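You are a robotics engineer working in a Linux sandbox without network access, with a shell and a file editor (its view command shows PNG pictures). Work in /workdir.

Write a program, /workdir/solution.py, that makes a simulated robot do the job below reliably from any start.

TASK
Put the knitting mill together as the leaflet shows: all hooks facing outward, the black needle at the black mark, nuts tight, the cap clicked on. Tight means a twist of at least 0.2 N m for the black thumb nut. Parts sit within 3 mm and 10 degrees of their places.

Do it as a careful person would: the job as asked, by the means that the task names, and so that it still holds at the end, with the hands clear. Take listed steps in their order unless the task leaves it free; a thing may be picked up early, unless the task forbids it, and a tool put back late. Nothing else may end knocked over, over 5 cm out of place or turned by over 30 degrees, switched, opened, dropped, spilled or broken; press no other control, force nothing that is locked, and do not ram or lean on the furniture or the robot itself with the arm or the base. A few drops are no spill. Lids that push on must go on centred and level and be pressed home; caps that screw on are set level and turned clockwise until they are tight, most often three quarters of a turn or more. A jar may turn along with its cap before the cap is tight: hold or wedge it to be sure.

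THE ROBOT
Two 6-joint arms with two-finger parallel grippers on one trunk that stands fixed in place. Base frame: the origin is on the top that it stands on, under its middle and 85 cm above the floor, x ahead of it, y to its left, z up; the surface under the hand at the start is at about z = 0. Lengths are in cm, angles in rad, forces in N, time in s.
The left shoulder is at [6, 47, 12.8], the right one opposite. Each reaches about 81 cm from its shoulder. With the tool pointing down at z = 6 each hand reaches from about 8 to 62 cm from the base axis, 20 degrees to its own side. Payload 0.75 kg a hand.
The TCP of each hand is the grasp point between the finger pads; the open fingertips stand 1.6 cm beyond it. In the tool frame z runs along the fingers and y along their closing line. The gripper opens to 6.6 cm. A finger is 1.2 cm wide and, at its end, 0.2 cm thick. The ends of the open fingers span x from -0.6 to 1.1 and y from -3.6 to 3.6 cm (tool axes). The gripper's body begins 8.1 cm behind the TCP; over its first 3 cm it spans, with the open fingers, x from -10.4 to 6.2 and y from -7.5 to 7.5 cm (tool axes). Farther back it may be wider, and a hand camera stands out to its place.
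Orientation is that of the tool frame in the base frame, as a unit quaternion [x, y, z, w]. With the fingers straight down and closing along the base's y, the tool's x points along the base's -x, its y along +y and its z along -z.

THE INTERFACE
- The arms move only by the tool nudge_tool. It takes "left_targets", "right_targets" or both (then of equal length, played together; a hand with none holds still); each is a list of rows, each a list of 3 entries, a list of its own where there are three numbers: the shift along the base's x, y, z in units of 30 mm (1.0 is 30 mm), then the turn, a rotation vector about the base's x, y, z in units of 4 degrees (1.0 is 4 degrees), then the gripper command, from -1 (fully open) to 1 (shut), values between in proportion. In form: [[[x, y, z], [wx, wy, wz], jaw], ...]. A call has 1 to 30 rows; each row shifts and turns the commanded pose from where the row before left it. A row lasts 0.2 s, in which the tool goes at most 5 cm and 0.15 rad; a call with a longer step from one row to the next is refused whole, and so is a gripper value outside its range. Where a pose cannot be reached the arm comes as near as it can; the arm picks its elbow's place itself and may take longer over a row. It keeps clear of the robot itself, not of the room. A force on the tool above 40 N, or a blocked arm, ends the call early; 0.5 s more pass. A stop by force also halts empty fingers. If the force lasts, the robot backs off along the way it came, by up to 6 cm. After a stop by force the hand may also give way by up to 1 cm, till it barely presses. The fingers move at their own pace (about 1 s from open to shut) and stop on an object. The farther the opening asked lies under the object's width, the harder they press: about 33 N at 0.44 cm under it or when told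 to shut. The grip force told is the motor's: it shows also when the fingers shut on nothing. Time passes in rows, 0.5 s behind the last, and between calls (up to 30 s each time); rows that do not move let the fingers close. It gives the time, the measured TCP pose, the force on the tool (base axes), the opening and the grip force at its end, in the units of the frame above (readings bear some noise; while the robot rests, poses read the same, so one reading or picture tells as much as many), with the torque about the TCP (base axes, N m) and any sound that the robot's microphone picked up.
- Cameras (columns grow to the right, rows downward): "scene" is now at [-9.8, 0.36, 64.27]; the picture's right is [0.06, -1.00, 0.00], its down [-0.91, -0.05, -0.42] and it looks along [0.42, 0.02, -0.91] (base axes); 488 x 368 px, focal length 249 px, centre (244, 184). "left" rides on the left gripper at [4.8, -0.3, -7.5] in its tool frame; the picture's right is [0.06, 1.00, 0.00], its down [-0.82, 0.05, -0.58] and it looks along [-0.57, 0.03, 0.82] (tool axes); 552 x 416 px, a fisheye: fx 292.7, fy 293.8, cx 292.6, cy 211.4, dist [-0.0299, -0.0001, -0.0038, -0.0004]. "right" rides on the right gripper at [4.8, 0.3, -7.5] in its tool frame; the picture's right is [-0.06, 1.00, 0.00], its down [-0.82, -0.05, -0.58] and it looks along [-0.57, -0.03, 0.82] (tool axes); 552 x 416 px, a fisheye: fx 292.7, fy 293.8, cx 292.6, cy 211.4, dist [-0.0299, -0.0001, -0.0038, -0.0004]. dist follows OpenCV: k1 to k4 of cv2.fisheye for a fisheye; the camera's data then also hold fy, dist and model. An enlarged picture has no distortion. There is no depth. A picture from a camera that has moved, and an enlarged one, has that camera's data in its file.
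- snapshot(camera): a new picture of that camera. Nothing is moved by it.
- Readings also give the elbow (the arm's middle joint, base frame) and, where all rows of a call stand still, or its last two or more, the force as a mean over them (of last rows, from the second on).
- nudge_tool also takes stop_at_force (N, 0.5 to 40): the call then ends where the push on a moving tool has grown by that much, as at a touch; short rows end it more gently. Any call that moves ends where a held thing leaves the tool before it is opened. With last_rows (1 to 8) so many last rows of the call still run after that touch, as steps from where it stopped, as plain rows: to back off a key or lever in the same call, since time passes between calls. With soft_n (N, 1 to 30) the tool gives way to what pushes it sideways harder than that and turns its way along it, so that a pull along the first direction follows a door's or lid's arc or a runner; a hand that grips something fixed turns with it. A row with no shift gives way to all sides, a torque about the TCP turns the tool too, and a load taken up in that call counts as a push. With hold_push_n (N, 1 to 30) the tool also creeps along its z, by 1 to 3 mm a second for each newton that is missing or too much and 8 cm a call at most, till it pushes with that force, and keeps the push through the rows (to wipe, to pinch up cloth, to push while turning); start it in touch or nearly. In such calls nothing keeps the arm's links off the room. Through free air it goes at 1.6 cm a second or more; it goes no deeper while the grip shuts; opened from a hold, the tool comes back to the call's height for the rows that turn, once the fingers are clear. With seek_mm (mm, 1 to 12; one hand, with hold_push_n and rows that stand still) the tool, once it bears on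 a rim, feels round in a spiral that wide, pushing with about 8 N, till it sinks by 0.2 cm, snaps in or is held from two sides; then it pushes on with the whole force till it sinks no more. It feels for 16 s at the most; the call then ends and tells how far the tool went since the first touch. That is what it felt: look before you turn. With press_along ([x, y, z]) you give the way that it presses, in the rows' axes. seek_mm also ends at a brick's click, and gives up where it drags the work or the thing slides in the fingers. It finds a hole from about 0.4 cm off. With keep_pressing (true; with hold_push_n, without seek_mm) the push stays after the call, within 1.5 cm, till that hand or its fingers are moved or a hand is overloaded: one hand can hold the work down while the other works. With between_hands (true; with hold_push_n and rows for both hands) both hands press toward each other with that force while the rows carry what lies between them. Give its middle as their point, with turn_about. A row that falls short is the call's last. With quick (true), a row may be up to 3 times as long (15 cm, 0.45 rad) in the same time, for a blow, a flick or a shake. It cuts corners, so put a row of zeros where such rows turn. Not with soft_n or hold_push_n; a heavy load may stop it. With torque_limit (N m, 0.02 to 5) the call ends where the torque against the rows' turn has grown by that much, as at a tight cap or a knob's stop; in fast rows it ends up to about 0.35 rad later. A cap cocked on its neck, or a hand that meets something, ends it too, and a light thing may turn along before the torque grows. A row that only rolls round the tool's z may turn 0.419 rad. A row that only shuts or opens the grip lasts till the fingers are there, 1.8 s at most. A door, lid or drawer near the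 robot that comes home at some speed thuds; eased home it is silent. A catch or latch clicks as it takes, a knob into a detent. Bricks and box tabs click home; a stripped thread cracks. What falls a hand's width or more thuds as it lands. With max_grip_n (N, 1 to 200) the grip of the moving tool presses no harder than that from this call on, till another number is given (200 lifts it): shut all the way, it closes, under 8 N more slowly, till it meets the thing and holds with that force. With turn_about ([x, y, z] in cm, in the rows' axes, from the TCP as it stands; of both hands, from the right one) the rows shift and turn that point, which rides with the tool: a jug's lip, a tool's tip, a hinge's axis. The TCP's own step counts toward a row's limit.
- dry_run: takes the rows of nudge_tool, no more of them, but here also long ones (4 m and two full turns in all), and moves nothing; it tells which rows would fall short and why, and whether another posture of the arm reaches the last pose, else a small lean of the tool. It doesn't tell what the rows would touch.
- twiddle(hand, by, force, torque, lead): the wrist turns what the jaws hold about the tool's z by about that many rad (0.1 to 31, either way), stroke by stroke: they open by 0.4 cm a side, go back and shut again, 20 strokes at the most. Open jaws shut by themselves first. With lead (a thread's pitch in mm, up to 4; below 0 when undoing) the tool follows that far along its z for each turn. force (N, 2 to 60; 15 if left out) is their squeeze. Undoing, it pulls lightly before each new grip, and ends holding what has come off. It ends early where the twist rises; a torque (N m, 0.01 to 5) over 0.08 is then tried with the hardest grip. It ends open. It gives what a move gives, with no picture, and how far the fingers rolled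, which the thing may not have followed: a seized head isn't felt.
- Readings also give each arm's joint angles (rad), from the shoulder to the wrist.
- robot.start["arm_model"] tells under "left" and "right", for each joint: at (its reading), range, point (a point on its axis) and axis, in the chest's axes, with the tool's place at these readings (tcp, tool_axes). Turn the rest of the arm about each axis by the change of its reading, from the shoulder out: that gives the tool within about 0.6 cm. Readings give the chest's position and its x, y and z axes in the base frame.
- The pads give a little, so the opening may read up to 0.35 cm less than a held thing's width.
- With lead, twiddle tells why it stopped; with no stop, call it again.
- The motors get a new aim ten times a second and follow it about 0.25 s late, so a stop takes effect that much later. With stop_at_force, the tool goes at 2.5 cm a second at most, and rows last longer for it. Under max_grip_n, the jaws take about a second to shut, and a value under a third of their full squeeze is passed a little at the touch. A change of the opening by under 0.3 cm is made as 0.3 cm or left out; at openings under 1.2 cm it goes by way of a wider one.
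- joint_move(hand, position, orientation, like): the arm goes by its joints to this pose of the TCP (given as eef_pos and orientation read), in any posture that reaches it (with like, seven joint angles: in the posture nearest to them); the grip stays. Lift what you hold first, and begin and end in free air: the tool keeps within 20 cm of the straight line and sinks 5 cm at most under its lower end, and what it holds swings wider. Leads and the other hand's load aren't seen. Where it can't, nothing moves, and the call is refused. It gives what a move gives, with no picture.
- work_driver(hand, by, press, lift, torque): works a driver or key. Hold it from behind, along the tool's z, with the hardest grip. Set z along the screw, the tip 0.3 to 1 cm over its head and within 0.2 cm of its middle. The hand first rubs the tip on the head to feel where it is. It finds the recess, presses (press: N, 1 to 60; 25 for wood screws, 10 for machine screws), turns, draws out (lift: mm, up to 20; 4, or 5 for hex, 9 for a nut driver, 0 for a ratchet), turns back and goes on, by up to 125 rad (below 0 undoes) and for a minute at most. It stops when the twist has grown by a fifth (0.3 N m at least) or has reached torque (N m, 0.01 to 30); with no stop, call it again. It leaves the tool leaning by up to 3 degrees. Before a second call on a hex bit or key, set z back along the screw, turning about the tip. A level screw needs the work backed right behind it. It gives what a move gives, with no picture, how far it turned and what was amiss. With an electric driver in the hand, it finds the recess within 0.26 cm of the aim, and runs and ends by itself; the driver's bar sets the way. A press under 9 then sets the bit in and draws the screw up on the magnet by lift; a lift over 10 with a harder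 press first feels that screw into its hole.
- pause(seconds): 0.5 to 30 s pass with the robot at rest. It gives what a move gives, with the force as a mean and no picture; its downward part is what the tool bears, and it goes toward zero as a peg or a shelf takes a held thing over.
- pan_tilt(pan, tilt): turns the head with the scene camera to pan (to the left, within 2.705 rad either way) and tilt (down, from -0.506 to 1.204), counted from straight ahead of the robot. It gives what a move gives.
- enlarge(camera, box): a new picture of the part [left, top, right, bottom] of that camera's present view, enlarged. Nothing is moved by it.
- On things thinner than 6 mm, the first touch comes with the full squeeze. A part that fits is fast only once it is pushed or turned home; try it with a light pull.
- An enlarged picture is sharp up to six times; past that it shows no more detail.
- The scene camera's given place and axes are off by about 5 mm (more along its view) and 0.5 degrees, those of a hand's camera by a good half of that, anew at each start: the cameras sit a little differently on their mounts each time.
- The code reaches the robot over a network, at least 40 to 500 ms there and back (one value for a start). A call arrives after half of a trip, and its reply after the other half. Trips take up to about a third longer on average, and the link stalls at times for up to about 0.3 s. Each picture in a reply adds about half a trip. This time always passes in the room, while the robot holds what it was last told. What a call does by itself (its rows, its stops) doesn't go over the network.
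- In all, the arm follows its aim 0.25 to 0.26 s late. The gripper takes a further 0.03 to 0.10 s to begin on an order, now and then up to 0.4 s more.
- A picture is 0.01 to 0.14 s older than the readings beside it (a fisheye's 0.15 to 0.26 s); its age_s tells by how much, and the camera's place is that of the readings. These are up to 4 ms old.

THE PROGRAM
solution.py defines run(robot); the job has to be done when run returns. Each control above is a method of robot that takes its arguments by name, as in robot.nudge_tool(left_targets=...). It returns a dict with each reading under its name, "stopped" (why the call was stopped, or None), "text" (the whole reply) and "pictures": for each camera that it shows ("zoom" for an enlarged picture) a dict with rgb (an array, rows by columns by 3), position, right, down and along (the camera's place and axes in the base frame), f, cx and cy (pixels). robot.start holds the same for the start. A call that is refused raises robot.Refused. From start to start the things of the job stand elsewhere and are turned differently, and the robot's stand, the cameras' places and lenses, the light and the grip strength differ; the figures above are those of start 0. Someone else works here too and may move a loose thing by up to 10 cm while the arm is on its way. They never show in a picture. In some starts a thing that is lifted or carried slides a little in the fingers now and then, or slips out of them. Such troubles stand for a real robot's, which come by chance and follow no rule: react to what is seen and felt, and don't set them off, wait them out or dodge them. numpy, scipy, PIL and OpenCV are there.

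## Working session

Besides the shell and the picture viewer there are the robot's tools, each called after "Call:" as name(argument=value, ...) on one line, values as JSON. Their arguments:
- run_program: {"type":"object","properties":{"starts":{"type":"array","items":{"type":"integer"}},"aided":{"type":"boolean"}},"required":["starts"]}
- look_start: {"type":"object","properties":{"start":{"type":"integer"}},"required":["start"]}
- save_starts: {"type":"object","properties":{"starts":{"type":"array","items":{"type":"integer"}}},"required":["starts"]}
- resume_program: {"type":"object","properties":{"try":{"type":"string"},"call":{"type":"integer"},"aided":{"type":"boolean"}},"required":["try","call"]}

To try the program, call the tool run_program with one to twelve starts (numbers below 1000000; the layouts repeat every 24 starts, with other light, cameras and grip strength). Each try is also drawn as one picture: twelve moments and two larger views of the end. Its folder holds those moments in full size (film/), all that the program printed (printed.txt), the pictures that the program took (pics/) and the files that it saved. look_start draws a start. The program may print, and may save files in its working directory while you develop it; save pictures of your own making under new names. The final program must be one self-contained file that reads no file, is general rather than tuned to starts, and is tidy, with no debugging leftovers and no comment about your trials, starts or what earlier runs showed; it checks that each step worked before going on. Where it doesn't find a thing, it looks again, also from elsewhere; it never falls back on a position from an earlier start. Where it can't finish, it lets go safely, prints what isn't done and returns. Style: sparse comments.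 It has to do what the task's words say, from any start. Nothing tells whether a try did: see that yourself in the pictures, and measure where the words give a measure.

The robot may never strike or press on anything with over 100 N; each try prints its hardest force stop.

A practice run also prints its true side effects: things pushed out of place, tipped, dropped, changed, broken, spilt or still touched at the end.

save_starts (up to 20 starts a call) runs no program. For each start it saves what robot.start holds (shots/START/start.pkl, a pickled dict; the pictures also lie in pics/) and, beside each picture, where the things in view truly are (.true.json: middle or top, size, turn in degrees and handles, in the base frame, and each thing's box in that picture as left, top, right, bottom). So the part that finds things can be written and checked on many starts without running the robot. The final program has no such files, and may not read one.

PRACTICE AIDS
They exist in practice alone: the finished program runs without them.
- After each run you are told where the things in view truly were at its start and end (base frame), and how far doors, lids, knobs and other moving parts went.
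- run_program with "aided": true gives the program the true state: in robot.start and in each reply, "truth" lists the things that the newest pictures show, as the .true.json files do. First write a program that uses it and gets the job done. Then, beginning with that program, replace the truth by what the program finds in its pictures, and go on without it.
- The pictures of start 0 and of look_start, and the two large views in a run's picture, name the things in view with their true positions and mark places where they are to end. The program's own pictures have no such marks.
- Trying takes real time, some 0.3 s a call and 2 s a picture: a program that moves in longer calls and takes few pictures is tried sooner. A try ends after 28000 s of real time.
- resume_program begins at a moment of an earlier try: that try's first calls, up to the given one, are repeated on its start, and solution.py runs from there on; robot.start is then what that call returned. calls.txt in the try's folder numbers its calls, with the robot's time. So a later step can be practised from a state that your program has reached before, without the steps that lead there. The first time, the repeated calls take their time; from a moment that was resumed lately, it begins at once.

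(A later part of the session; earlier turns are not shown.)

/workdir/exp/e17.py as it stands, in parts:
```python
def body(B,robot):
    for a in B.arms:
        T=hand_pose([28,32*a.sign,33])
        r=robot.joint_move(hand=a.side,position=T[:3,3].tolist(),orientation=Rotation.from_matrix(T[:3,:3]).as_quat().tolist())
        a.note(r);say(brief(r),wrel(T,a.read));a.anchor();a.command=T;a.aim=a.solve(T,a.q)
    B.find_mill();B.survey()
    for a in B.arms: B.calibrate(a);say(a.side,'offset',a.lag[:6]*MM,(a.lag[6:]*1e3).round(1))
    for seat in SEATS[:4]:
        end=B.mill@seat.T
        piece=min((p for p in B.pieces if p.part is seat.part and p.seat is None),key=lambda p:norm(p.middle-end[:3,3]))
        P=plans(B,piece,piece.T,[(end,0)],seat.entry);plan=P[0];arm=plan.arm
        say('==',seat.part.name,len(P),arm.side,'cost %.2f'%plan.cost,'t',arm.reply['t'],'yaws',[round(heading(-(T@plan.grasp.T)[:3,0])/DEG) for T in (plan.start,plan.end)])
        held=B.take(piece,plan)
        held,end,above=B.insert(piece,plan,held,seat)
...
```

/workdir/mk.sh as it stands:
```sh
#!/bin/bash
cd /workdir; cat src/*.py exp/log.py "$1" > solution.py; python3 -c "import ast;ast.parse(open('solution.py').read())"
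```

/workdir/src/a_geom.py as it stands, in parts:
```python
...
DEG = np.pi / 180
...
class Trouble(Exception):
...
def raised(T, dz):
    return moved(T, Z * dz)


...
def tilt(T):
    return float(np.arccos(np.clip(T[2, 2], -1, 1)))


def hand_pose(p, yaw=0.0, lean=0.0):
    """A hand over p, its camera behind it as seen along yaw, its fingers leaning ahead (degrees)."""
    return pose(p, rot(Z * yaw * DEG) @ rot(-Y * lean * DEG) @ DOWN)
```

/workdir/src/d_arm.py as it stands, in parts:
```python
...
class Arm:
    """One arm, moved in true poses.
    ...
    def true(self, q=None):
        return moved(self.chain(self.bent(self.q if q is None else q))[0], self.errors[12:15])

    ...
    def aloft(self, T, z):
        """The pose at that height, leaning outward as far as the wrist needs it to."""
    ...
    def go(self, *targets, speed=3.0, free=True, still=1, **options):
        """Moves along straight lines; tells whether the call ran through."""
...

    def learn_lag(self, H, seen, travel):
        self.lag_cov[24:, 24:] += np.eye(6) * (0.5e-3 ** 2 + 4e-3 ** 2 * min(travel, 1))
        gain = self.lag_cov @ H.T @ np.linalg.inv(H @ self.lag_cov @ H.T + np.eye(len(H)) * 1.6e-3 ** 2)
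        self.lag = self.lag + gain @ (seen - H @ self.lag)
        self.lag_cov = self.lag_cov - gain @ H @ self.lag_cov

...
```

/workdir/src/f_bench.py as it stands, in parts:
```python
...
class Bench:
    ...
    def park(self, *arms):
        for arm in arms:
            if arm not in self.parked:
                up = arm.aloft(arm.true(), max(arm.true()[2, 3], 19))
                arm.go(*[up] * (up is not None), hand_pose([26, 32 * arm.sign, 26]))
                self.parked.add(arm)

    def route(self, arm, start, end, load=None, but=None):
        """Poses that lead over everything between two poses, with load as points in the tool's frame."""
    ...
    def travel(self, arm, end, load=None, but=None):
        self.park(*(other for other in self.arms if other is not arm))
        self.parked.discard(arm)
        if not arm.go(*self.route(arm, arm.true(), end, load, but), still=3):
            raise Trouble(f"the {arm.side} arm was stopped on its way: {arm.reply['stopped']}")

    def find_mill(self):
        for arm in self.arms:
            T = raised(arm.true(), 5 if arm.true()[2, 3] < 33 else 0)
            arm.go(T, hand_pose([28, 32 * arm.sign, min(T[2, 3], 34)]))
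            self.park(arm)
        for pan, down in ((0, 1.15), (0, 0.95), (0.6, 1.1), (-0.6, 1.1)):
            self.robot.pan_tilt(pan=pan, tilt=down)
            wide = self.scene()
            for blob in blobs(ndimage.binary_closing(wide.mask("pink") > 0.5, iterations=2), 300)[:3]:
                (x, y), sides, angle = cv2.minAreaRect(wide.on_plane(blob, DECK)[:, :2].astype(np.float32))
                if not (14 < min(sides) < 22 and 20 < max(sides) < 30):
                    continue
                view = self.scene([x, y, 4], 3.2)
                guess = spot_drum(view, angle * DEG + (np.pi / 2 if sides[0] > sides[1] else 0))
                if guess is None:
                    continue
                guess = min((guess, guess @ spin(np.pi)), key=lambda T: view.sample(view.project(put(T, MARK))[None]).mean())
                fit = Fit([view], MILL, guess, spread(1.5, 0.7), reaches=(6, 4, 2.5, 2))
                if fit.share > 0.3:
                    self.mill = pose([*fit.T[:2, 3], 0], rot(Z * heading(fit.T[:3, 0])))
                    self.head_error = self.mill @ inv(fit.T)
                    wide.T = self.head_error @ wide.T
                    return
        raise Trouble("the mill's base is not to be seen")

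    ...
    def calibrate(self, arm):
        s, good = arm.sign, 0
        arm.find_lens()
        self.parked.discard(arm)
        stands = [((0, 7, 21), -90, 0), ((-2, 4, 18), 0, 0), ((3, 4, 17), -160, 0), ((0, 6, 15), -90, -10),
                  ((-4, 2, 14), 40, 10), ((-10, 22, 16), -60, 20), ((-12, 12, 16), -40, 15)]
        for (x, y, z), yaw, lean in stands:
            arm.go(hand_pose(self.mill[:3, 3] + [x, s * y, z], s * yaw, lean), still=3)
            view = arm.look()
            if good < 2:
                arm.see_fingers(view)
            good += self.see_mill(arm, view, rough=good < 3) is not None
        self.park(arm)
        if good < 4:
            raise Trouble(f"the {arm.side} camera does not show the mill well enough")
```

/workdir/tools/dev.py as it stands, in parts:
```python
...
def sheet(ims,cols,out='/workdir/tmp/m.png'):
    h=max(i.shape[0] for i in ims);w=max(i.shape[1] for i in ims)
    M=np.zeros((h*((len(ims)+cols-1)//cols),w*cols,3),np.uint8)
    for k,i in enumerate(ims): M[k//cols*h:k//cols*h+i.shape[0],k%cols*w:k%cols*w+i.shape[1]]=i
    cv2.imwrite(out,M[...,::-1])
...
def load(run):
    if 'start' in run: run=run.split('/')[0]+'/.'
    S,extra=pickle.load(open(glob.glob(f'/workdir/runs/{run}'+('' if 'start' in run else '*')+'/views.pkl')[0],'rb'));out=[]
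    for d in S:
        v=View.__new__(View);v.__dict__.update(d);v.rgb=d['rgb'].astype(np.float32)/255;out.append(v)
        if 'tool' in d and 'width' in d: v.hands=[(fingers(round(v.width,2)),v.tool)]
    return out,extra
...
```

```bash
cd /workdir; cat runs/017_start0/log.txt | cut -c1-260 | head -70; cut -c1-200 runs/017_start0/calls.txt | head -60
```

```text
t: 1.1 [ 3.8 -3.7 -6.1  0.8  1.2 -0. ]
t: 2.4 / stops so far: 1, the hardest at 40 N / stopped (right hand): the force on the tool passed its limit at 40 N (the readings are from after the stop); the commanded pose is now the measured one [ 103.8 -135.1  -12.3   -4.     1.1   -4.3]
   [0 scene]
   [1 scene]
   [2 scene]
   [3 scene]
   [4 scene]
  spot yellow gear ring 0.83 [32.23 31.7   1.58]
   [5 scene]
  spot teal clamp ring 0.95 [ 24.7  -23.38   1.1 ]
   [6 scene]
  spot white crank wheel 0.77 [10.83 -2.    3.6 ]
   [7 scene]
  spot red cap 0.95 [10.92 -8.62  1.42]
   [8 scene]
  spot orange row counter 0.93 [-0.22 26.78  1.03]
   [9 scene]
  spot green yarn guide 0.92 [19.4  24.79  1.2 ]
   [10 scene]
  spot black thumb nut 0.78 [11.05 10.02  1.41]
  spot black thumb nut 0.72 [11.01  4.78  1.51]
blue needle [113.2 141.7   8.9  -0.1   0.  180. ]
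blue needle [113.2 177.7   8.9  -0.1   0.  180. ]
black needle [113.2 213.7   8.9  -0.1   0.  180. ]
blue needle [113.3 249.7   8.9  -0.1   0.  180. ]
blue needle [113.3 285.7   8.8  -0.1   0.  180. ]
blue needle [113.4 321.7   8.8  -0.1   0.  180. ]
blue needle [ 113.6 -321.9    8.8    0.1    0.  -179.9]
blue needle [ 113.5 -285.9    8.8    0.1    0.  -179.9]
blue needle [ 113.5 -249.9    8.9    0.1    0.  -179.9]
blue needle [ 113.4 -213.9    8.9    0.1    0.  -179.9]
blue needle [ 113.4 -177.9    8.9    0.1    0.  -179.9]
blue needle [ 113.4 -141.9    8.9    0.1    0.  -179.9]
yellow gear ring [323.  309.4   8.8  -3.6   3.9   0.3]
teal clamp ring [ 249.2 -240.4    8.4   -0.3   -0.1  130.1]
white crank wheel [109.5 -27.6   8.5   1.1  -0.3 -88.9]
red cap [111.4 -94.    8.9  -0.2  -0.4   0.3]
orange row counter [ -0.6 259.5  -0.4  -1.3  -3.5 156.6]
green yarn guide [237.7 236.6  15.1 -62.4 -78.5  76.5]
black thumb nut [112.5  92.    5.   -0.1   0.    0.2]
black thumb nut [112.6  39.9   5.   -0.2   0.    0.2]
   mill 0.66 n 458 [-13.7  -2.   -0.5  -0.    3.7  -0.4]
   mill 0.64 n 482 [ 0.9 -1.1 -0.6  0.2  0.2  0.2]
   mill 0.61 n 428 [ 1.   0.7  1.1  0.1 -0.5  0. ]
   mill 0.63 n 510 [ 0.6  0.6 -0.1 -0.1 -0.2 -0. ]
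   mill 0.54 n 394 [ 0.5  0.3 -0.9  0.   0.1  0.1]
   mill 0.67 n 241 [ 0.8  1.9 -0.2 -0.   0.4 -0. ]
   mill 0.68 n 294 [-0.6  0.7  0.  -0.1  0.  -0.1]
left offset [-4.22  3.91  4.36  0.74 -0.92 -0.21] [  0.   -1.6  -1.7  -2.4  -1.1   0.    2.3  11.    5.4   1.7   2.7   4.5   0.   -0.4  -0.6   0.    0.    0.   -3.1  -2.3 -10.1   3.4   4.5  -1.3]
Traceback (most recent call last):
  File "solution.py", line 1358, in run
    try: body(B,robot)
         ~~~~^^^^^^^^^
  File "solution.py", line 1369, in body
    for a in B.arms: B.calibrate(a);say(a.side,'offset',a.lag[:6]*MM,(a.lag[6:]*1e3).round(1))
                     ~~~~~~~~~~~^^^
  File "solution.py", line 1176, in calibrate
    raise Trouble(f"the {arm.side} camera does not show the mill well enough")
<run_path>.Trouble: the right camera does not show the mill well enough

1 1.1 s joint_move
2 2.4 s joint_move
3 4.2 s nudge_tool
4 5.9 s nudge_tool
5 7.7 s nudge_tool
6 9.1 s nudge_tool
7 10.3 s pan_tilt
8 10.5 s snapshot
9 10.9 s enlarge
10 13.9 s enlarge
11 14.3 s enlarge
12 14.7 s enlarge
13 15.1 s enlarge
14 16.3 s enlarge
15 17.0 s enlarge
16 17.5 s enlarge
17 18.2 s enlarge
18 19.6 s enlarge
19 22.2 s pause
20 22.4 s snapshot
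21 27.1 s nudge_tool
22 27.3 s snapshot
23 32.4 s nudge_tool
24 32.6 s snapshot
25 39.7 s nudge_tool
26 41.0 s nudge_tool
27 41.2 s snapshot
28 45.8 s nudge_tool
29 46.0 s snapshot
30 52.8 s nudge_tool
31 53.0 s snapshot
32 58.2 s nudge_tool
33 58.4 s snapshot
34 61.4 s nudge_tool
35 61.6 s snapshot
36 65.0 s nudge_tool
37 66.7 s pause
38 66.9 s snapshot
39 68.3 s nudge_tool
40 68.6 s snapshot
41 70.3 s nudge_tool
42 70.5 s snapshot
43 72.8 s nudge_tool
44 73.0 s snapshot
45 74.5 s nudge_tool
46 74.7 s snapshot
47 76.6 s nudge_tool
48 76.8 s snapshot
49 78.6 s nudge_tool
50 78.8 s snapshot
51 80.5 s nudge_tool
52 80.7 s snapshot
53 83.6 s nudge_tool
```

View /workdir/runs/017_start0/film.png

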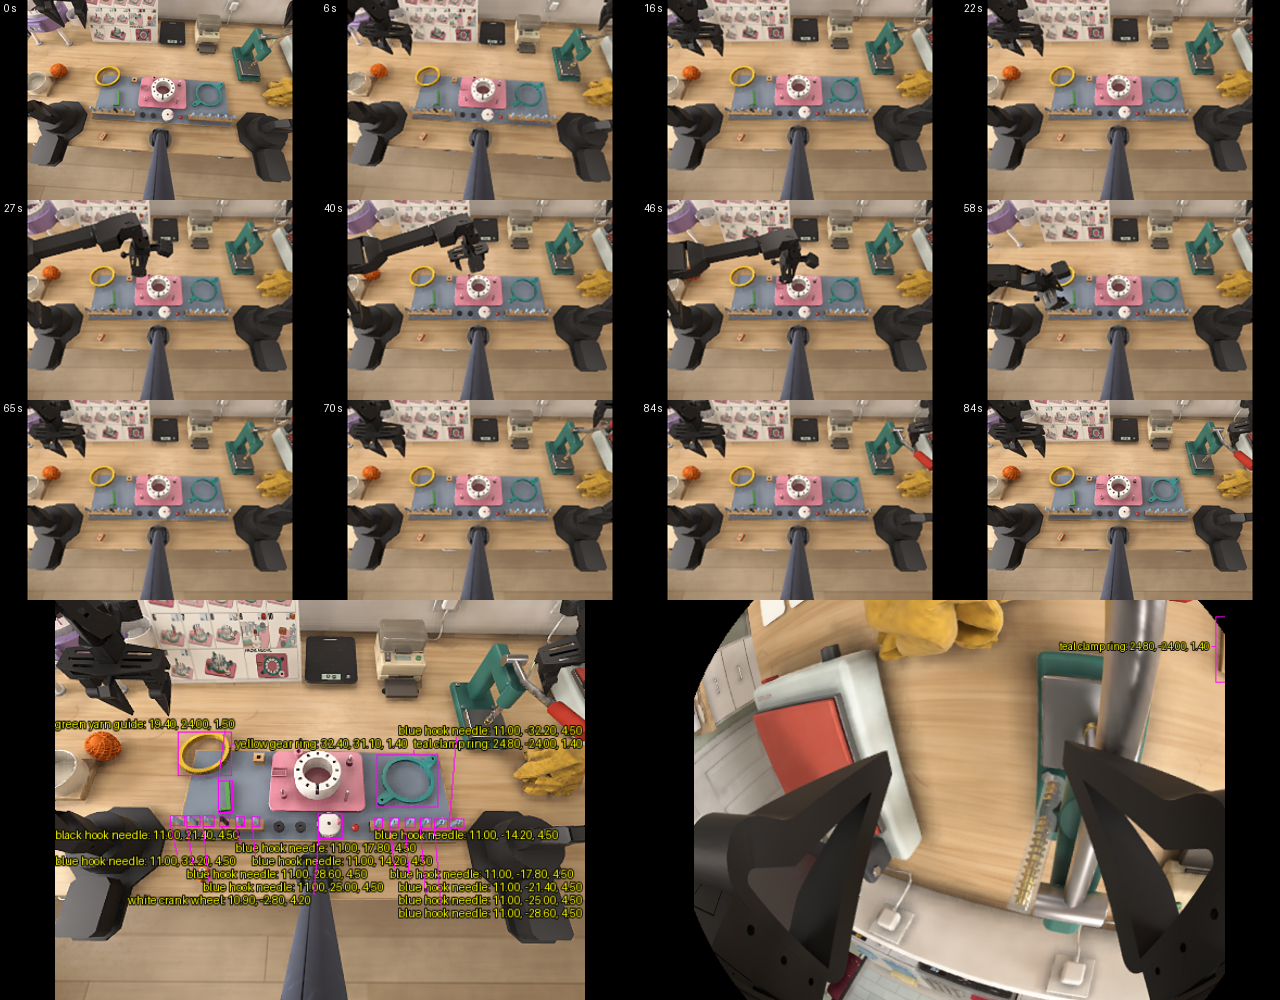

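```bash
cd /workdir && python3 - <<'E'
exec(open('/workdir/tools/dev.py').read())
ims=[]
for s in range(20):
    d=pickle.load(open(f'shots/{s}/start.pkl','rb'))
    print(s,d['left_eef_pos'],d['right_eef_pos'],d['head pan, tilt'] if 'head pan, tilt' in d else '')
    if s in (0,3,7,11): 
        for c in ('scene','right','left'): ims.append(cv2.resize(np.array(d['pictures'][c]['rgb']),(440,332)))
sheet(ims,3)
E
```

```text
0 [28.99, 30.22, 35.56] [39.76, -46.94, 32.53] [0.058, 1.136]
1 [28.9, 30.34, 34.45] [39.77, -47.0, 32.56] [0.134, 1.201]
2 [31.87, 36.01, 31.55] [39.79, -46.79, 32.49] [-0.127, 1.147]
3 [36.47, 45.5, 25.81] [39.78, -46.81, 32.58] [-0.002, 1.115]
4 [27.81, 31.31, 30.41] [39.78, -46.75, 32.56] [0.019, 1.066]
5 [36.72, 47.11, 26.18] [39.79, -46.95, 32.54] [0.042, 1.201]
6 [34.84, 46.32, 26.34] [39.78, -46.94, 32.53] [0.192, 0.991]
7 [33.44, 45.77, 31.79] [39.79, -46.76, 32.58] [0.169, 1.04]
8 [40.36, 44.22, 23.22] [39.76, -46.91, 32.51] [0.014, 1.037]
9 [35.41, 46.51, 27.11] [39.78, -46.98, 32.56] [0.175, 1.192]
10 [27.43, 42.45, 28.16] [39.76, -46.94, 32.55] [0.068, 1.0]
11 [29.5, 44.44, 34.26] [39.79, -46.98, 32.56] [0.101, 1.138]
12 [32.31, 45.05, 32.93] [39.83, -46.83, 32.55] [0.068, 1.192]
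13 [34.64, 39.05, 30.65] [39.8, -46.97, 32.53] [-0.131, 1.091]
14 [33.2, 41.07, 32.94] [39.76, -46.95, 32.55] [-0.079, 1.073]
15 [25.31, 33.34, 36.24] [39.77, -46.82, 32.56] [0.091, 1.105]
16 [36.17, 41.02, 32.31] [39.72, -46.84, 32.58] [0.073, 1.169]
17 [30.72, 39.82, 26.54] [39.77, -46.96, 32.54] [0.127, 1.049]
18 [40.57, 42.22, 27.12] [39.79, -46.93, 32.55] [-0.021, 1.187]
19 [26.21, 32.66, 36.0] [39.78, -46.76, 32.47] [0.117, 1.086]
```

View /workdir/tmp/m.png

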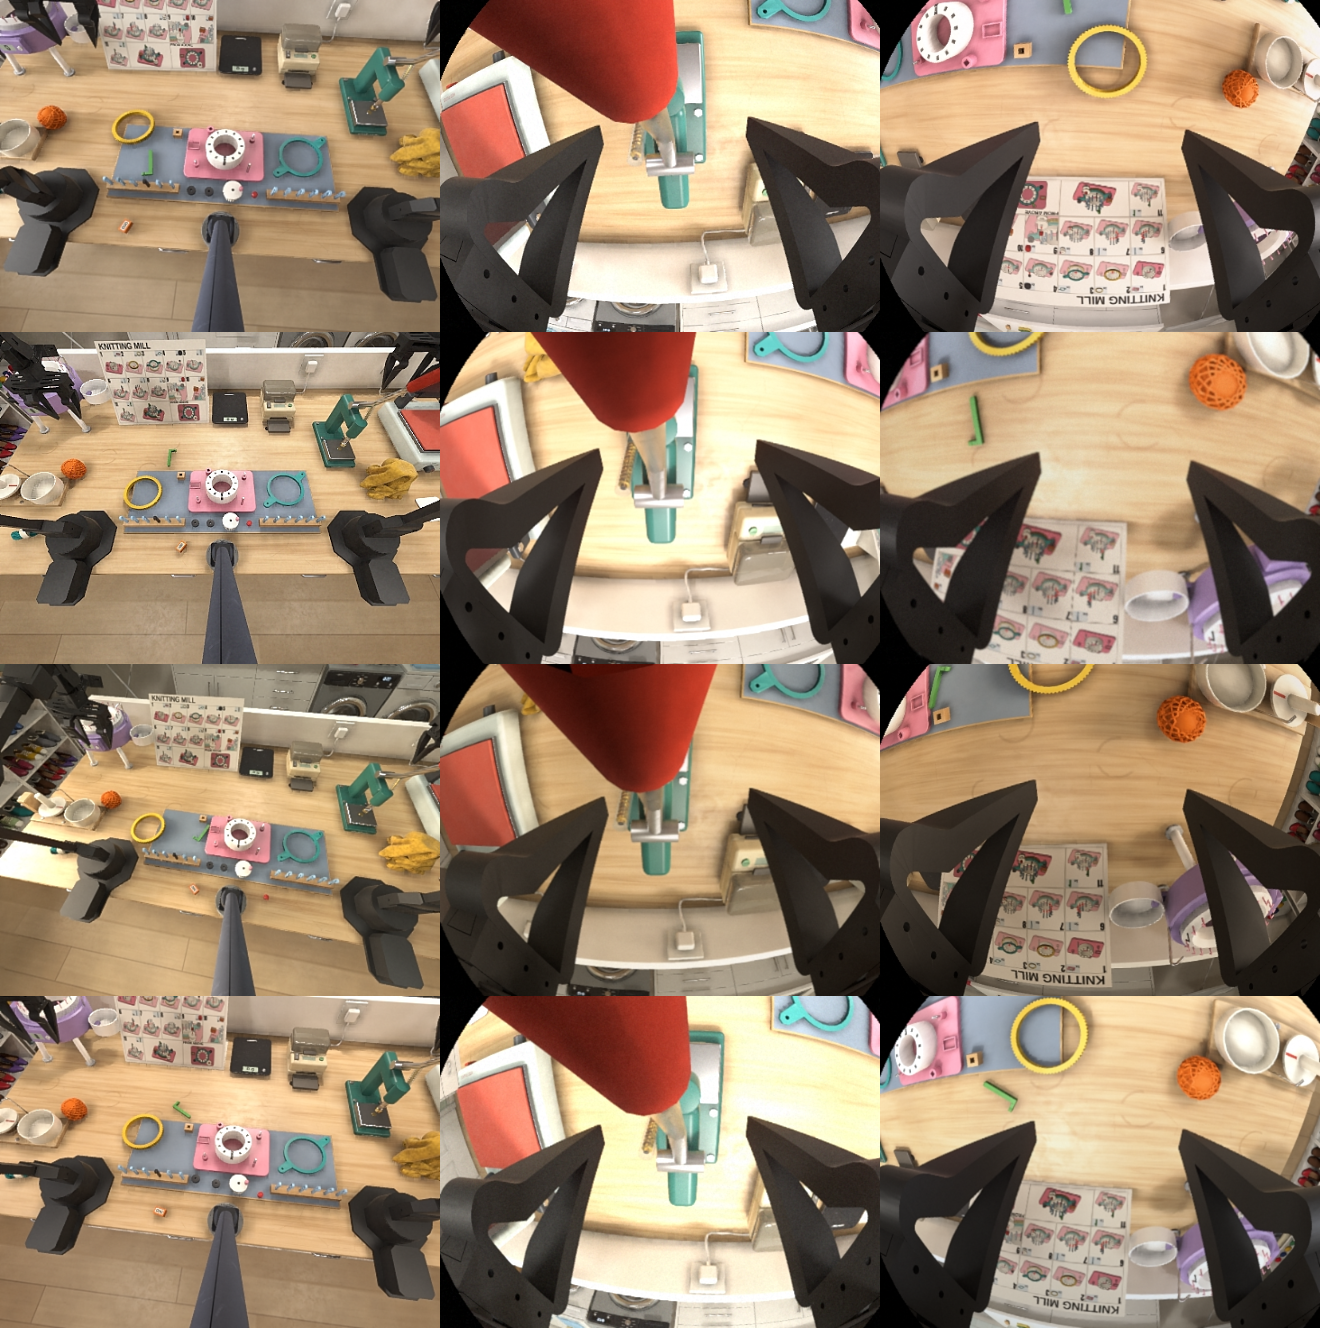

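```bash
cd /workdir && python3 - <<'E'
p='src/f_bench.py';s=open(p).read()
s=s.replace('''            T = raised(arm.true(), 5 if arm.true()[2, 3] < 33 else 0)
            arm.go(T, hand_pose([28, 32 * arm.sign, min(T[2, 3], 34)]))
            self.park(arm)
''','''            up = arm.aloft(arm.true(), min(arm.true()[2, 3] + 7, 39))
            arm.fly(up, arm.aloft(hand_pose([33, 30 * arm.sign, 0]), min(up[2, 3], 37)))
            self.park(arm)
''')
s=s.replace("arm.go(*[up] * (up is not None), hand_pose([26, 32 * arm.sign, 26]))","arm.fly(*[up] * (up is not None), hand_pose([26, 32 * arm.sign, 26]))")
s=s.replace('''        if not arm.go(*self.route(arm, arm.true(), end, load, but), still=3):
            raise Trouble(f"the {arm.side} arm was stopped on its way: {arm.reply['stopped']}")
''','''        arm.fly(*self.route(arm, arm.true(), end, load, but))
''')
s=s.replace("arm.go(hand_pose(self.mill[:3, 3] + [x, s * y, z], s * yaw, lean), still=3)","arm.fly(hand_pose(self.mill[:3, 3] + [x, s * y, z], s * yaw, lean))")
open(p,'w').write(s)
p='src/d_arm.py';s=open(p).read()
s=s.replace('''    def learn_lag(''','''    def fly(self, *targets):
        if not self.go(*targets, still=3):
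            raise Trouble(f"the {self.side} arm was stopped on its way: {self.reply['stopped']}")

    def learn_lag(''')
open(p,'w').write(s)
p='exp/e17.py';s=open(p).read()
a=s.index("    for a in B.arms:\n        T=hand");b=s.index("    B.find_mill")
s=s[:a]+s[b:]
open(p,'w').write(s)
E
./mk.sh exp/e17.py; python3 - <<'E'
exec(open('/workdir/tools/dev.py').read())
class R: pass
for n in (0,3,8,15,18):
    rb=R();rb.start=pickle.load(open(f'/workdir/shots/{n}/start.pkl','rb'))
    for s in('left','right'):
        a=Arm(rb,s);up=a.aloft(a.true(),min(a.true()[2,3]+7,39));T=a.aloft(hand_pose([33,30*a.sign,0]),min(up[2,3],37))
        print(n,s,up[:3,3],180-tilt(up)/DEG,T[:3,3],180-tilt(T)/DEG)
E
python3 tools/lagfit.py 82 | head -4
```

```text
0 left [28.989 30.235 39.   ] 0.48446557421959824 [33. 30. 37.] 0.0
0 right [ 39.759 -46.941  39.   ] 4.4888582361097065 [ 33. -30.  37.] 0.0
3 left [36.476 45.507 32.82 ] 0.5889382547410094 [33.   30.   32.82] 0.0
3 right [ 39.787 -46.799  39.   ] 4.598708560634861 [ 33. -30.  37.] 0.0
8 left [40.368 44.221 30.236] 0.6260499277349538 [33.    30.    30.236] 0.0
8 right [ 39.754 -46.918  39.   ] 4.484360720432647 [ 33. -30.  37.] 0.0
15 left [25.317 33.331 39.   ] 0.40172750783295896 [33. 30. 37.] 0.0
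15 right [ 39.774 -46.817  39.   ] 4.561696127873205 [ 33. -30.  37.] 0.0
18 left [40.571 42.222 34.107] 0.5358927969157321 [33.    30.    34.107] 0.0
18 right [ 39.79  -46.929  39.   ] 4.594286863763955 [ 33. -30.  37.] 0.0
{'tool': False} big [2.48 2.09 3.39] small [0.66 1.   1.05] | [2.9 1.9 3.4 6.6 3.8 4.4]
[ 0.01  -0.309 -0.416 -0.006  0.01   0.01 ] [ 0.  -0.9 -2.2  0.3  0.9  0.   2.6 11.4  3.5  1.8  0.7  2.8  0.  -2.1 -1.6  0.   0.   0.   3.6 -9.5  2.8 -1.6  3.5 12.8]
[ 0.088 -0.122 -0.538 -0.002  0.015  0.003] [  0.   -2.   -1.4   2.5   4.7   0.    2.2  13.    3.6   1.2   2.5   2.1   0.    0.1  -1.2   0.    0.    0.  -10.6   0.3   0.7   0.2   0.7 -12.9]
{'show': True} big [1.69 1.38 2.7 ] small [0.61 0.93 2.14] | [1.9 4.8 4.6 2.6 3.5 3.5]
```

Call:
run_program(starts=[0,5])

```text
start 0: the program ran to its end; ended at 537 s after 280 calls; force stops 0; side effects: none; picture: runs/018_start0/film.png
truly, at the start (base frame, cm): yellow gear ring middle [32.4, 31.1, 1.4], turned -71.0 degrees; teal clamp ring middle [24.8, -24.0, 1.4], turned -50.0 degrees; black hook needle middle [11.0, 21.4, 4.5], turned -180.0 degrees; blue hook needle middle [11.0, 17.8, 4.5], turned -180.0 degrees; blue hook needle middle [11.0, 14.2, 4.5], turned -180.0 degrees; blue hook needle middle [11.0, -14.2, 4.5], turned -180.0 degrees; blue hook needle middle [11.0, -17.8, 4.5], turned -180.0 degrees; blue hook needle middle [11.0, -21.4, 4.5], turned -180.0 degrees; blue hook needle middle [11.0, -25.0, 4.5], turned -180.0 degrees; blue hook needle middle [11.0, -28.6, 4.5], turned -180.0 degrees; blue hook needle middle [11.0, -32.2, 4.5], turned -180.0 degrees; blue hook needle middle [11.0, 32.2, 4.5], turned -180.0 degrees; blue hook needle middle [11.0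, 28.6, 4.5], turned -180.0 degrees; blue hook needle middle [11.0, 25.0, 4.5], turned -180.0 degrees; white crank wheel middle [10.9, -2.8, 4.2], turned -90.0 degrees; green yarn guide middle [19.4, 24.0, 1.5], turned -78.0 degrees
truly, at the end (base frame, cm): yellow gear ring middle [30.1, 2.3, 3.0], turned -92.0 degrees; teal clamp ring middle [30.3, 2.3, 4.4], turned -82.0 degrees; black hook needle middle [15.1, 22.7, 4.5], turned 176.0 degrees; blue hook needle middle [14.8, 19.1, 4.5], turned 176.0 degrees; blue hook needle middle [14.6, 15.5, 4.5], turned 176.0 degrees; blue hook needle middle [12.8, -12.8, 4.5], turned 176.0 degrees; blue hook needle middle [12.5, -16.4, 4.5], turned 176.0 degrees; blue hook needle middle [12.3, -20.0, 4.5], turned 176.0 degrees; blue hook needle middle [12.1, -23.6, 4.5], turned 176.0 degrees; blue hook needle middle [11.8, -27.2, 4.5], turned 176.0 degrees; blue hook needle middle [11.6, -30.8, 4.5], turned 176.0 degrees; blue hook needle middle [15.8, 33.5, 4.5], turned 176.0 degrees; blue hook needle middle [15.5, 29.9, 4.5], turned 176.0 degrees; blue hook needle middle [15.3, 26.3, 4.5], turned 176.0 degrees; white crank wheel middle [13.3, -1.4, 4.2], turned -94.0 degrees; green yarn guide middle [23.6, 24.7, 1.5], turned -82.0 degrees
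Traceback (most recent call last):
  File "solution.py", line 1361, in run
    try: body(B,robot)
         ~~~~^^^^^^^^^
  File "solution.py", line 1374, in body
    held=B.take(piece,plan)
  File "solution.py", line 1278, in take
    raise Lost(f"the {piece.part.name} is not where it was")
<run_path>.Lost: the black thumb nut is not where it was

start 5: the program ran to its end; ended at 510 s after 279 calls; force stops 1, the hardest at 40 N; side effects: none; picture: runs/018_start5/film.png
truly, at the start (base frame, cm): yellow gear ring middle [26.3, 34.4, 1.6], turned 64.0 degrees; teal clamp ring middle [24.8, -24.0, 1.4], turned -50.0 degrees; black hook needle middle [11.0, 21.4, 4.5], turned 180.0 degrees; blue hook needle middle [11.0, 17.8, 4.5], turned 180.0 degrees; blue hook needle middle [11.0, 14.2, 4.5], turned 180.0 degrees; blue hook needle middle [11.0, -14.2, 4.5], turned 180.0 degrees; blue hook needle middle [11.0, -17.8, 4.5], turned 180.0 degrees; blue hook needle middle [11.0, -21.4, 4.5], turned 180.0 degrees; blue hook needle middle [11.0, -25.0, 4.5], turned 180.0 degrees; blue hook needle middle [11.0, -28.6, 4.5], turned 180.0 degrees; blue hook needle middle [11.0, -32.2, 4.5], turned 180.0 degrees; blue hook needle middle [11.0, 32.2, 4.5], turned 180.0 degrees; blue hook needle middle [11.0, 28.6, 4.5], turned 180.0 degrees; blue hook needle middle [11.0, 25.0, 4.5], turned 180.0 degrees; white crank wheel middle [10.9, -2.8, 4.2], turned -90.0 degrees; green yarn guide middle [19.3, 14.8, 1.5], turned -91.0 degrees
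truly, at the end (base frame, cm): yellow gear ring middle [29.1, 2.4, 3.0], turned -55.0 degrees; teal clamp ring middle [29.2, 2.4, 4.4], turned -81.0 degrees; black hook needle middle [14.2, 22.3, 4.5], turned 177.0 degrees; blue hook needle middle [14.0, 18.8, 4.5], turned 177.0 degrees; blue hook needle middle [13.9, 15.2, 4.5], turned 177.0 degrees; blue hook needle middle [12.5, -13.2, 4.5], turned 177.0 degrees; blue hook needle middle [12.3, -16.8, 4.5], turned 177.0 degrees; blue hook needle middle [12.1, -20.4, 4.5], turned 177.0 degrees; blue hook needle middle [12.0, -24.0, 4.5], turned 177.0 degrees; blue hook needle middle [11.8, -27.6, 4.5], turned 177.0 degrees; blue hook needle middle [11.6, -31.2, 4.5], turned 177.0 degrees; blue hook needle middle [14.7, 33.1, 4.5], turned 177.0 degrees; blue hook needle middle [14.6, 29.5, 4.5], turned 177.0 degrees; blue hook needle middle [14.4, 25.9, 4.5], turned 177.0 degrees; white crank wheel middle [12.9, -1.8, 4.2], turned -93.0 degrees; green yarn guide middle [22.2, 18.4, 1.5], turned -63.0 degrees
Traceback (most recent call last):
  File "solution.py", line 1361, in run
    try: body(B,robot)
         ~~~~^^^^^^^^^
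  File "solution.py", line 1374, in body
    held=B.take(piece,plan)
  File "solution.py", line 1278, in take
    raise Lost(f"the {piece.part.name} is not where it was")
<run_path>.Lost: the black thumb nut is not where it was
```

```bash
cd /workdir; grep -n "== black" runs/018_start0/log.txt | head; awk '/== black/{f=1} f' runs/018_start0/log.txt | grep -v "sink\|\[.* wide\]\|\[.* nut\]" | cut -c1-250 | head -90
```

```text
123:== black thumb nut 12 left cost 0.07 t 158.4 yaws [-80, -60]
286:== black thumb nut 6 right cost 0.55 t 218.2 yaws [80, 60]
== black thumb nut 12 left cost 0.07 t 158.4 yaws [-80, -60]
  inspect 0.63 0.22 [-0.4  0.6  1.3  0.8 -0.1  0. ]
  at grasp [-0.4  0.3 -0.3 -0.2 -0.1 -0.2]
  width 2.53 [-0.6  0.5 -0.8 -0.2 -0.2 -0.3]
   mill 0.63 n 231 [-0.   0.9  0.3  0.   0.3  0.1]
  in hand 0.64 0.36 [ 0.5  0.8  0.2 -0.   1.2 -1.5] width 2.53
   mill 0.68 n 226 [-0.1  0.7  0.2  0.1  0.2  0.1]
  in hand 0.61 0.31 [ 0.1  0.  -0.   0.1 -0.1 -0.3] width 2.53
   lower 1.00 [ 0.3  0.  10.5  0.1 -0.1 -0.1] [1.1, -2.5, 6.1] []
   lower 0.60 [ 0.8 -0.9  7.5 -0.2 -0.2 -0. ] [1.5, -2.7, 6.1] []
   lower 0.40 [ 0.9 -0.8  4.9 -0.  -0.2 -0. ] [1.4, -3.2, 4.6] []
   lower 0.10 [ 0.9 -0.7  3.7 -0.  -0.2 -0. ] [1.8, -3.3, 15.0] []
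     grip t 249.4 q6 0.192 lag 0.003 [ 0.99 -0.82  3.58] tilt 1.4 [0.9, -1.5, 12.1] [0.28, 0.13, 0.0] 2.58 14.9 []
     roll t 252.7 q6 -1.304 lag -0.001 [ 1.06 -2.16  2.12] tilt 1.9 [3.8, -9.1, 12.5] [0.38, -0.03, 0.0] 2.59 13.1 []
     roll t 256.0 q6 -2.798 lag -0.007 [-0.17 -1.66  1.52] tilt 2.2 [3.0, -4.5, 5.6] [-0.09, -0.05, 0.08] 2.58 12.9 []
     open t 257.3 q6 -2.808 lag 0.004 [-2.34  0.94 -0.27] tilt 1.4 [-0.9, 0.3, 3.0] [0.03, 0.04, 0.03] 3.98 0.0 []
     back t 261.5 q6 2.796 lag 0.008 [-2.66  2.84 -1.51] tilt 1.0 [0.5, -1.5, 4.3] [0.31, 0.03, -0.08] 3.98 0.0 []
   mill 0.69 n 181 [ 0.9 -0.1 -0.6 -0.  -0.2  0.1]
     centred t 266.2 q6 2.787 lag -0.014 [0.44 0.19 2.26] tilt 0.3 [-0.2, -1.7, 4.4] [0.33, 0.08, -0.03] 3.98 0.3 []
     grip t 270.8 q6 2.787 lag -0.006 [-0.4   0.31  0.24] tilt 0.1 [-2.3, 8.7, 5.5] [0.08, 0.14, 0.0] 2.59 9.7 []
     roll t 274.9 q6 1.300 lag -0.019 [ 0.62 -0.65  0.02] tilt 0.2 [-4.3, 13.2, -0.7] [-0.3, -0.18, 0.0] 2.59 10.1 []
     roll t 279.4 q6 -0.192 lag -0.027 [-0.24 -1.77 -0.43] tilt 0.2 [-0.5, 0.5, 4.7] [0.3, 0.15, 0.09] 2.59 9.7 []
     roll t 282.7 q6 -1.688 lag -0.031 [-1.24 -1.2  -0.68] tilt 0.1 [-2.9, 8.3, 4.3] [-0.07, -0.03, 0.08] 2.59 10.1 []
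     roll t 285.5 q6 -2.852 lag -0.029 [-0.71 -0.28 -0.98] tilt 0.2 [-4.4, 10.9, 3.8] [-0.17, -0.02, 0.09] 2.59 10.0 []
     open t 286.8 q6 -2.859 lag -0.022 [-0.33 -1.83 -1.15] tilt 0.2 [-2.8, 6.4, -1.7] [-0.22, -0.19, -0.01] 4.0 0.0 []
     back t 290.9 q6 2.792 lag -0.015 [-0.72 -2.4  -1.25] tilt 0.2 [-1.7, 3.2, 1.3] [0.25, 0.05, -0.07] 4.0 0.1 []
   mill 0.67 n 191 [ 1.1 -0.5 -0.3 -0.2 -0.2  0.1]
     centred t 295.6 q6 2.791 lag -0.012 [ 0.17 -0.2  -0.34] tilt 0.1 [0.2, -3.1, 4.8] [0.28, 0.12, -0.07] 4.0 0.1 []
     grip t 300.5 q6 2.794 lag -0.022 [-0.33  0.07 -2.71] tilt 0.2 [-1.0, 1.7, 8.1] [0.11, -0.06, -0.03] 2.59 9.7 []
     roll t 303.8 q6 1.299 lag -0.026 [ 0.58 -0.67 -2.94] tilt 0.4 [-0.7, 1.3, 7.0] [-0.16, -0.02, 0.1] 2.59 9.6 []
     roll t 307.1 q6 -0.197 lag -0.031 [-0.16 -1.67 -3.42] tilt 0.6 [-1.5, -0.5, 5.2] [-0.27, -0.17, 0.07] 2.59 9.9 []
     roll t 310.5 q6 -1.704 lag -0.024 [-1.25 -0.7  -3.72] tilt 0.3 [-1.4, -0.6, 6.4] [0.0, -0.11, 0.03] 2.59 9.5 []
     roll t 314.0 q6 -2.845 lag -0.029 [-0.59  0.03 -4.4 ] tilt 0.2 [-2.1, 1.5, 5.4] [-0.14, -0.15, -0.03] 2.59 9.8 []
     open t 315.3 q6 -2.852 lag -0.022 [-0.52  0.24 -5.17] tilt 0.1 [-1.2, 4.5, 2.1] [-0.26, -0.11, 0.04] 3.99 0.1 []
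     back t 319.4 q6 2.787 lag -0.009 [-13.09  -4.49  -4.49] tilt 1.0 [-9.0, -0.1, 4.6] [-0.41, -0.23, -0.11] 3.85 0.0 []
   mill 0.02 n 4 [-0.  -2.2 -0.1 -0.1 -0.  -0.1]
     centred t 329.4 q6 2.777 lag -0.037 [-3.77 -0.14 -1.03] tilt 0.4 [-18.9, 21.5, 13.5] [-0.48, -0.51, 0.35] 3.75 0.0 []
     grip t 334.3 q6 2.767 lag -0.022 [11.34 -1.39 -5.21] tilt 1.4 [5.4, -12.8, 2.8] [0.08, 0.04, -0.05] 0.0 18.7 []
     roll t 337.7 q6 1.265 lag -0.021 [ 9.2   0.53 -6.02] tilt 1.2 [0.1, -0.8, -1.8] [-0.18, -0.11, 0.03] 0.0 18.8 []
     roll t 341.0 q6 -0.234 lag -0.022 [ 8.54  0.99 -5.79] tilt 1.1 [1.8, -3.7, -0.4] [0.26, 0.04, -0.02] 0.0 18.8 []
     roll t 344.3 q6 -1.733 lag -0.023 [ 8.91  0.41 -5.82] tilt 1.4 [1.9, -6.5, -1.2] [0.03, -0.05, -0.01] 0.0 18.4 []
     roll t 347.0 q6 -2.850 lag -0.023 [ 8.4   0.58 -6.12] tilt 1.2 [0.0, -2.4, -1.0] [0.02, -0.06, 0.0] 0.0 18.8 []
     open t 348.8 q6 -2.854 lag -0.019 [-1.72 -3.67 -5.86] tilt 1.1 [-6.1, -6.4, -1.7] [0.18, 0.05, 0.01] 3.87 0.2 []
     back t 352.9 q6 2.787 lag -0.006 [-3.76 -5.87 -2.11] tilt 1.5 [-7.6, -6.4, 2.1] [-0.33, -0.09, -0.11] 3.87 0.0 []
   mill 0.02 n 4 [-0.4 -1.8  2.7 -0.3 -0.7  0.5]
     centred t 362.9 q6 2.779 lag -0.034 [ 2.98 -0.76 -1.04] tilt 0.8 [-4.4, 7.0, 24.8] [0.08, -0.59, 0.11] 3.93 0.1 []
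     grip t 369.1 q6 2.767 lag -0.015 [16.2   0.1  -5.46] tilt 1.8 [8.5, -1.0, 28.1] [0.2, -0.27, -0.12] 0.0 25.8 []
     roll t 372.8 q6 1.279 lag -0.028 [  1.71   4.3  -25.05] tilt 2.0 [-1.5, 4.6, 1.6] [-0.3, -0.07, 0.08] 0.0 25.6 []
     roll t 376.1 q6 -0.213 lag -0.036 [  0.91   5.35 -25.87] tilt 2.3 [1.2, 1.1, 3.1] [0.17, 0.11, 0.09] 0.0 25.6 []
     roll t 379.5 q6 -1.714 lag -0.035 [  0.74   5.05 -27.46] tilt 2.1 [0.5, -1.3, 1.6] [-0.22, -0.06, 0.06] 0.0 26.1 []
     roll t 382.2 q6 -2.855 lag -0.029 [ -0.09   5.54 -27.65] tilt 2.2 [-1.9, 4.0, 0.2] [-0.3, -0.06, 0.05] 0.0 25.8 []
     open t 383.9 q6 -2.858 lag -0.026 [ -9.66   2.73 -27.47] tilt 2.5 [-6.8, -5.5, 4.8] [0.48, -0.23, 0.06] 3.89 0.0 []
     back t 388.1 q6 2.778 lag -0.005 [-18.36  -1.44 -24.39] tilt 2.5 [-11.3, -6.1, 8.9] [0.04, -0.33, -0.18] 3.79 0.1 []
   mill 0.02 n 3 [-0.8  0.1  2.1  0.3 -0.1  0.2]
     centred t 398.9 q6 2.747 lag -0.002 [ -8.52  -3.88 -26.84] tilt 0.7 [-28.4, 2.2, 24.4] [-0.65, -0.71, -0.13] 3.6 0.0 []
     grip t 404.4 q6 2.768 lag -0.019 [ 15.6    3.32 -30.64] tilt 1.4 [-3.5, -8.6, 9.9] [0.18, 0.17, -0.07] 0.0 6.3 []
     roll t 408.6 q6 1.282 lag -0.034 [ 23.87   6.51 -30.28] tilt 1.8 [-1.0, 0.4, 6.4] [-0.09, -0.29, 0.22] 0.0 5.5 []
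     roll t 412.3 q6 -0.215 lag -0.037 [ 24.45   7.15 -30.57] tilt 2.4 [-0.2, -2.8, 8.2] [0.32, 0.07, 0.08] 0.0 5.7 []
     roll t 416.0 q6 -1.719 lag -0.032 [ 25.45   6.71 -30.32] tilt 2.3 [-0.9, -0.2, 5.0] [0.13, -0.03, -0.03] 0.0 6.2 []
     roll t 417.3 q6 -1.869 lag 0.000 [ 23.32   7.82 -30.52] tilt 2.1 [-1.0, 0.0, 1.6] [0.03, 0.02, -0.04] 0.0 6.5 ['stopped in row 3 (left hand): the torque grew by the amount asked; the commanded pose is now the measured one']
     hard t 418.4 q6 -1.869 lag -0.000 [ 23.36   7.83 -30.46] tilt 2.1 [-1.0, 0.3, 1.4] [0.09, 0.02, -0.04] 0.0 6.4 []
     fine t 420.4 q6 -1.890 lag -0.009 [ 23.42   7.74 -30.4 ] tilt 2.1 [-0.7, 2.8, -0.5] [-0.06, 0.05, 0.09] 0.0 6.2 []
     fine t 422.3 q6 -1.918 lag -0.011 [ 23.55   7.54 -30.35] tilt 2.1 [-2.0, 2.1, -0.6] [-0.15, -0.03, 0.03] 0.0 6.2 []
     fine t 424.2 q6 -1.946 lag -0.013 [ 23.18   7.84 -30.58] tilt 2.0 [1.9, -5.6, 6.4] [0.36, -0.13, 0.09] 0.0 6.4 []
     fine t 426.1 q6 -1.979 lag -0.010 [ 23.02   7.76 -30.48] tilt 2.0 [-3.2, 4.0, -0.3] [-0.3, -0.2, 0.1] 0.0 5.2 []
     roll t 430.0 q6 -2.873 lag 0.013 [ 22.73   8.84 -29.76] tilt 0.9 [-3.1, 7.6, -0.3] [-0.2, -0.03, 0.1] 0.0 5.7 []
     open t 431.7 q6 -2.886 lag 0.026 [ 10.85   2.31 -28.93] tilt 0.4 [-11.4, 2.5, -0.1] [-0.3, -0.33, -0.03] 3.85 0.1 []
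     back t 435.8 q6 2.793 lag 0.034 [ 18.01   4.65 -28.06] tilt 0.7 [-2.7, -7.6, 8.2] [0.35, -0.17, -0.11] 3.92 0.0 []
   mill 0.01 n 1 [-0.4 -1.  -1.4 -0.5 -0.1  0.1]
     centred t 446.3 q6 2.834 lag 0.016 [  0.61   0.52 -30.63] tilt 0.1 [2.0, -1.7, 14.4] [0.34, -0.17, 0.07] 3.98 0.0 []
     grip t 452.5 q6 2.836 lag 0.022 [ -0.6    0.08 -32.76] tilt 0.3 [3.6, -12.2, -1.8] [0.18, 0.01, -0.03] 0.0 25.3 []
     roll t 455.8 q6 1.361 lag -0.003 [ -0.2    2.22 -24.76] tilt 1.9 [-2.2, 9.8, -2.0] [-0.34, -0.05, 0.05] 0.0 25.8 []
     roll t 459.1 q6 -0.092 lag -0.049 [  1.22   0.54 -26.07] tilt 3.3 [3.1, -8.3, 1.1] [0.3, 0.14, 0.08] 0.0 25.6 []
     roll t 462.5 q6 -1.599 lag -0.043 [  0.26  -0.03 -33.49] tilt 3.0 [4.9, -14.7, -3.5] [0.3, 0.19, 0.07] 0.0 25.5 []
     roll t 465.4 q6 -2.897 lag 0.004 [ -0.86   1.18 -33.3 ] tilt 0.8 [1.7, -4.5, -4.6] [-0.04, -0.09, 0.01] 0.0 25.6 []
     open t 467.1 q6 -2.901 lag 0.008 [ -7.29  -0.82 -33.11] tilt 0.6 [-1.2, -8.0, -5.1] [-0.11, 0.22, 0.01] 3.93 0.1 []
     back t 471.2 q6 2.779 lag 0.030 [ -0.2   -0.72 -28.71] tilt 0.3 [3.8, -10.0, 0.0] [0.26, 0.09, -0.05] 4.0 0.1 []
   mill 0.03 n 5 [-0.9 -2.5  1.5  0.2  0.7 -0.7]
     centred t 475.9 q6 2.784 lag 0.023 [  0.3   -0.48 -30.83] tilt 0.2 [1.9, -4.2, 17.3] [0.38, -0.19, 0.08] 3.94 0.1 []
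     grip t 481.8 q6 2.775 lag 0.022 [ -0.28   0.74 -38.78] tilt 0.3 [0.3, 0.3, 3.8] [0.0, 0.04, 0.0] 0.0 25.2 []
     roll t 485.1 q6 1.305 lag -0.008 [ -0.9    4.95 -42.09] tilt 3.4 [-5.8, 12.7, 0.5] [-0.3, -0.07, 0.11] 0.0 25.3 []
     roll t 488.5 q6 -0.159 lag -0.044 [  0.36   2.37 -42.48] tilt 4.0 [2.2, -5.4, 2.6] [0.27, 0.14, 0.03] 0.0 25.4 []
     roll t 491.8 q6 -1.667 lag -0.036 [  1.12   0.43 -44.77] tilt 2.6 [5.0, -12.7, 4.3] [0.34, -0.02, -0.02] 0.0 25.9 []
     roll t 494.5 q6 -2.894 lag 0.008 [ -1.17   1.99 -44.67] tilt 0.5 [-0.3, -0.3, -1.2] [-0.31, -0.19, 0.01] 0.0 25.6 []
     open t 496.2 q6 -2.897 lag 0.011 [-12.44  -2.26 -44.62] tilt 0.3 [-8.5, -3.9, -1.0] [-0.27, -0.25, -0.18] 3.87 0.0 []
     back t 500.3 q6 2.761 lag 0.050 [-17.47  -7.62 -42.88] tilt 1.5 [-8.8, -18.7, 4.8] [0.14, -0.21, -0.52] 3.81 0.1 []
   mill 0.02 n 2 [-0.9  0.4  0.7  0.   0.   0.3]
     centred t 511.6 q6 2.752 lag 0.022 [ 11.91   4.22 -43.73] tilt 1.2 [-1.6, -0.1, 10.7] [-0.32, -0.25, 0.02] 3.94 0.1 []
  check 0.12 0.01 [ 0.2  0.2  9.9 -0.3  0.4  0.1]
   mill 0.02 n 5 [-0.4 -1.6 -1.9 -0.3 -0.5 -0. ]
```

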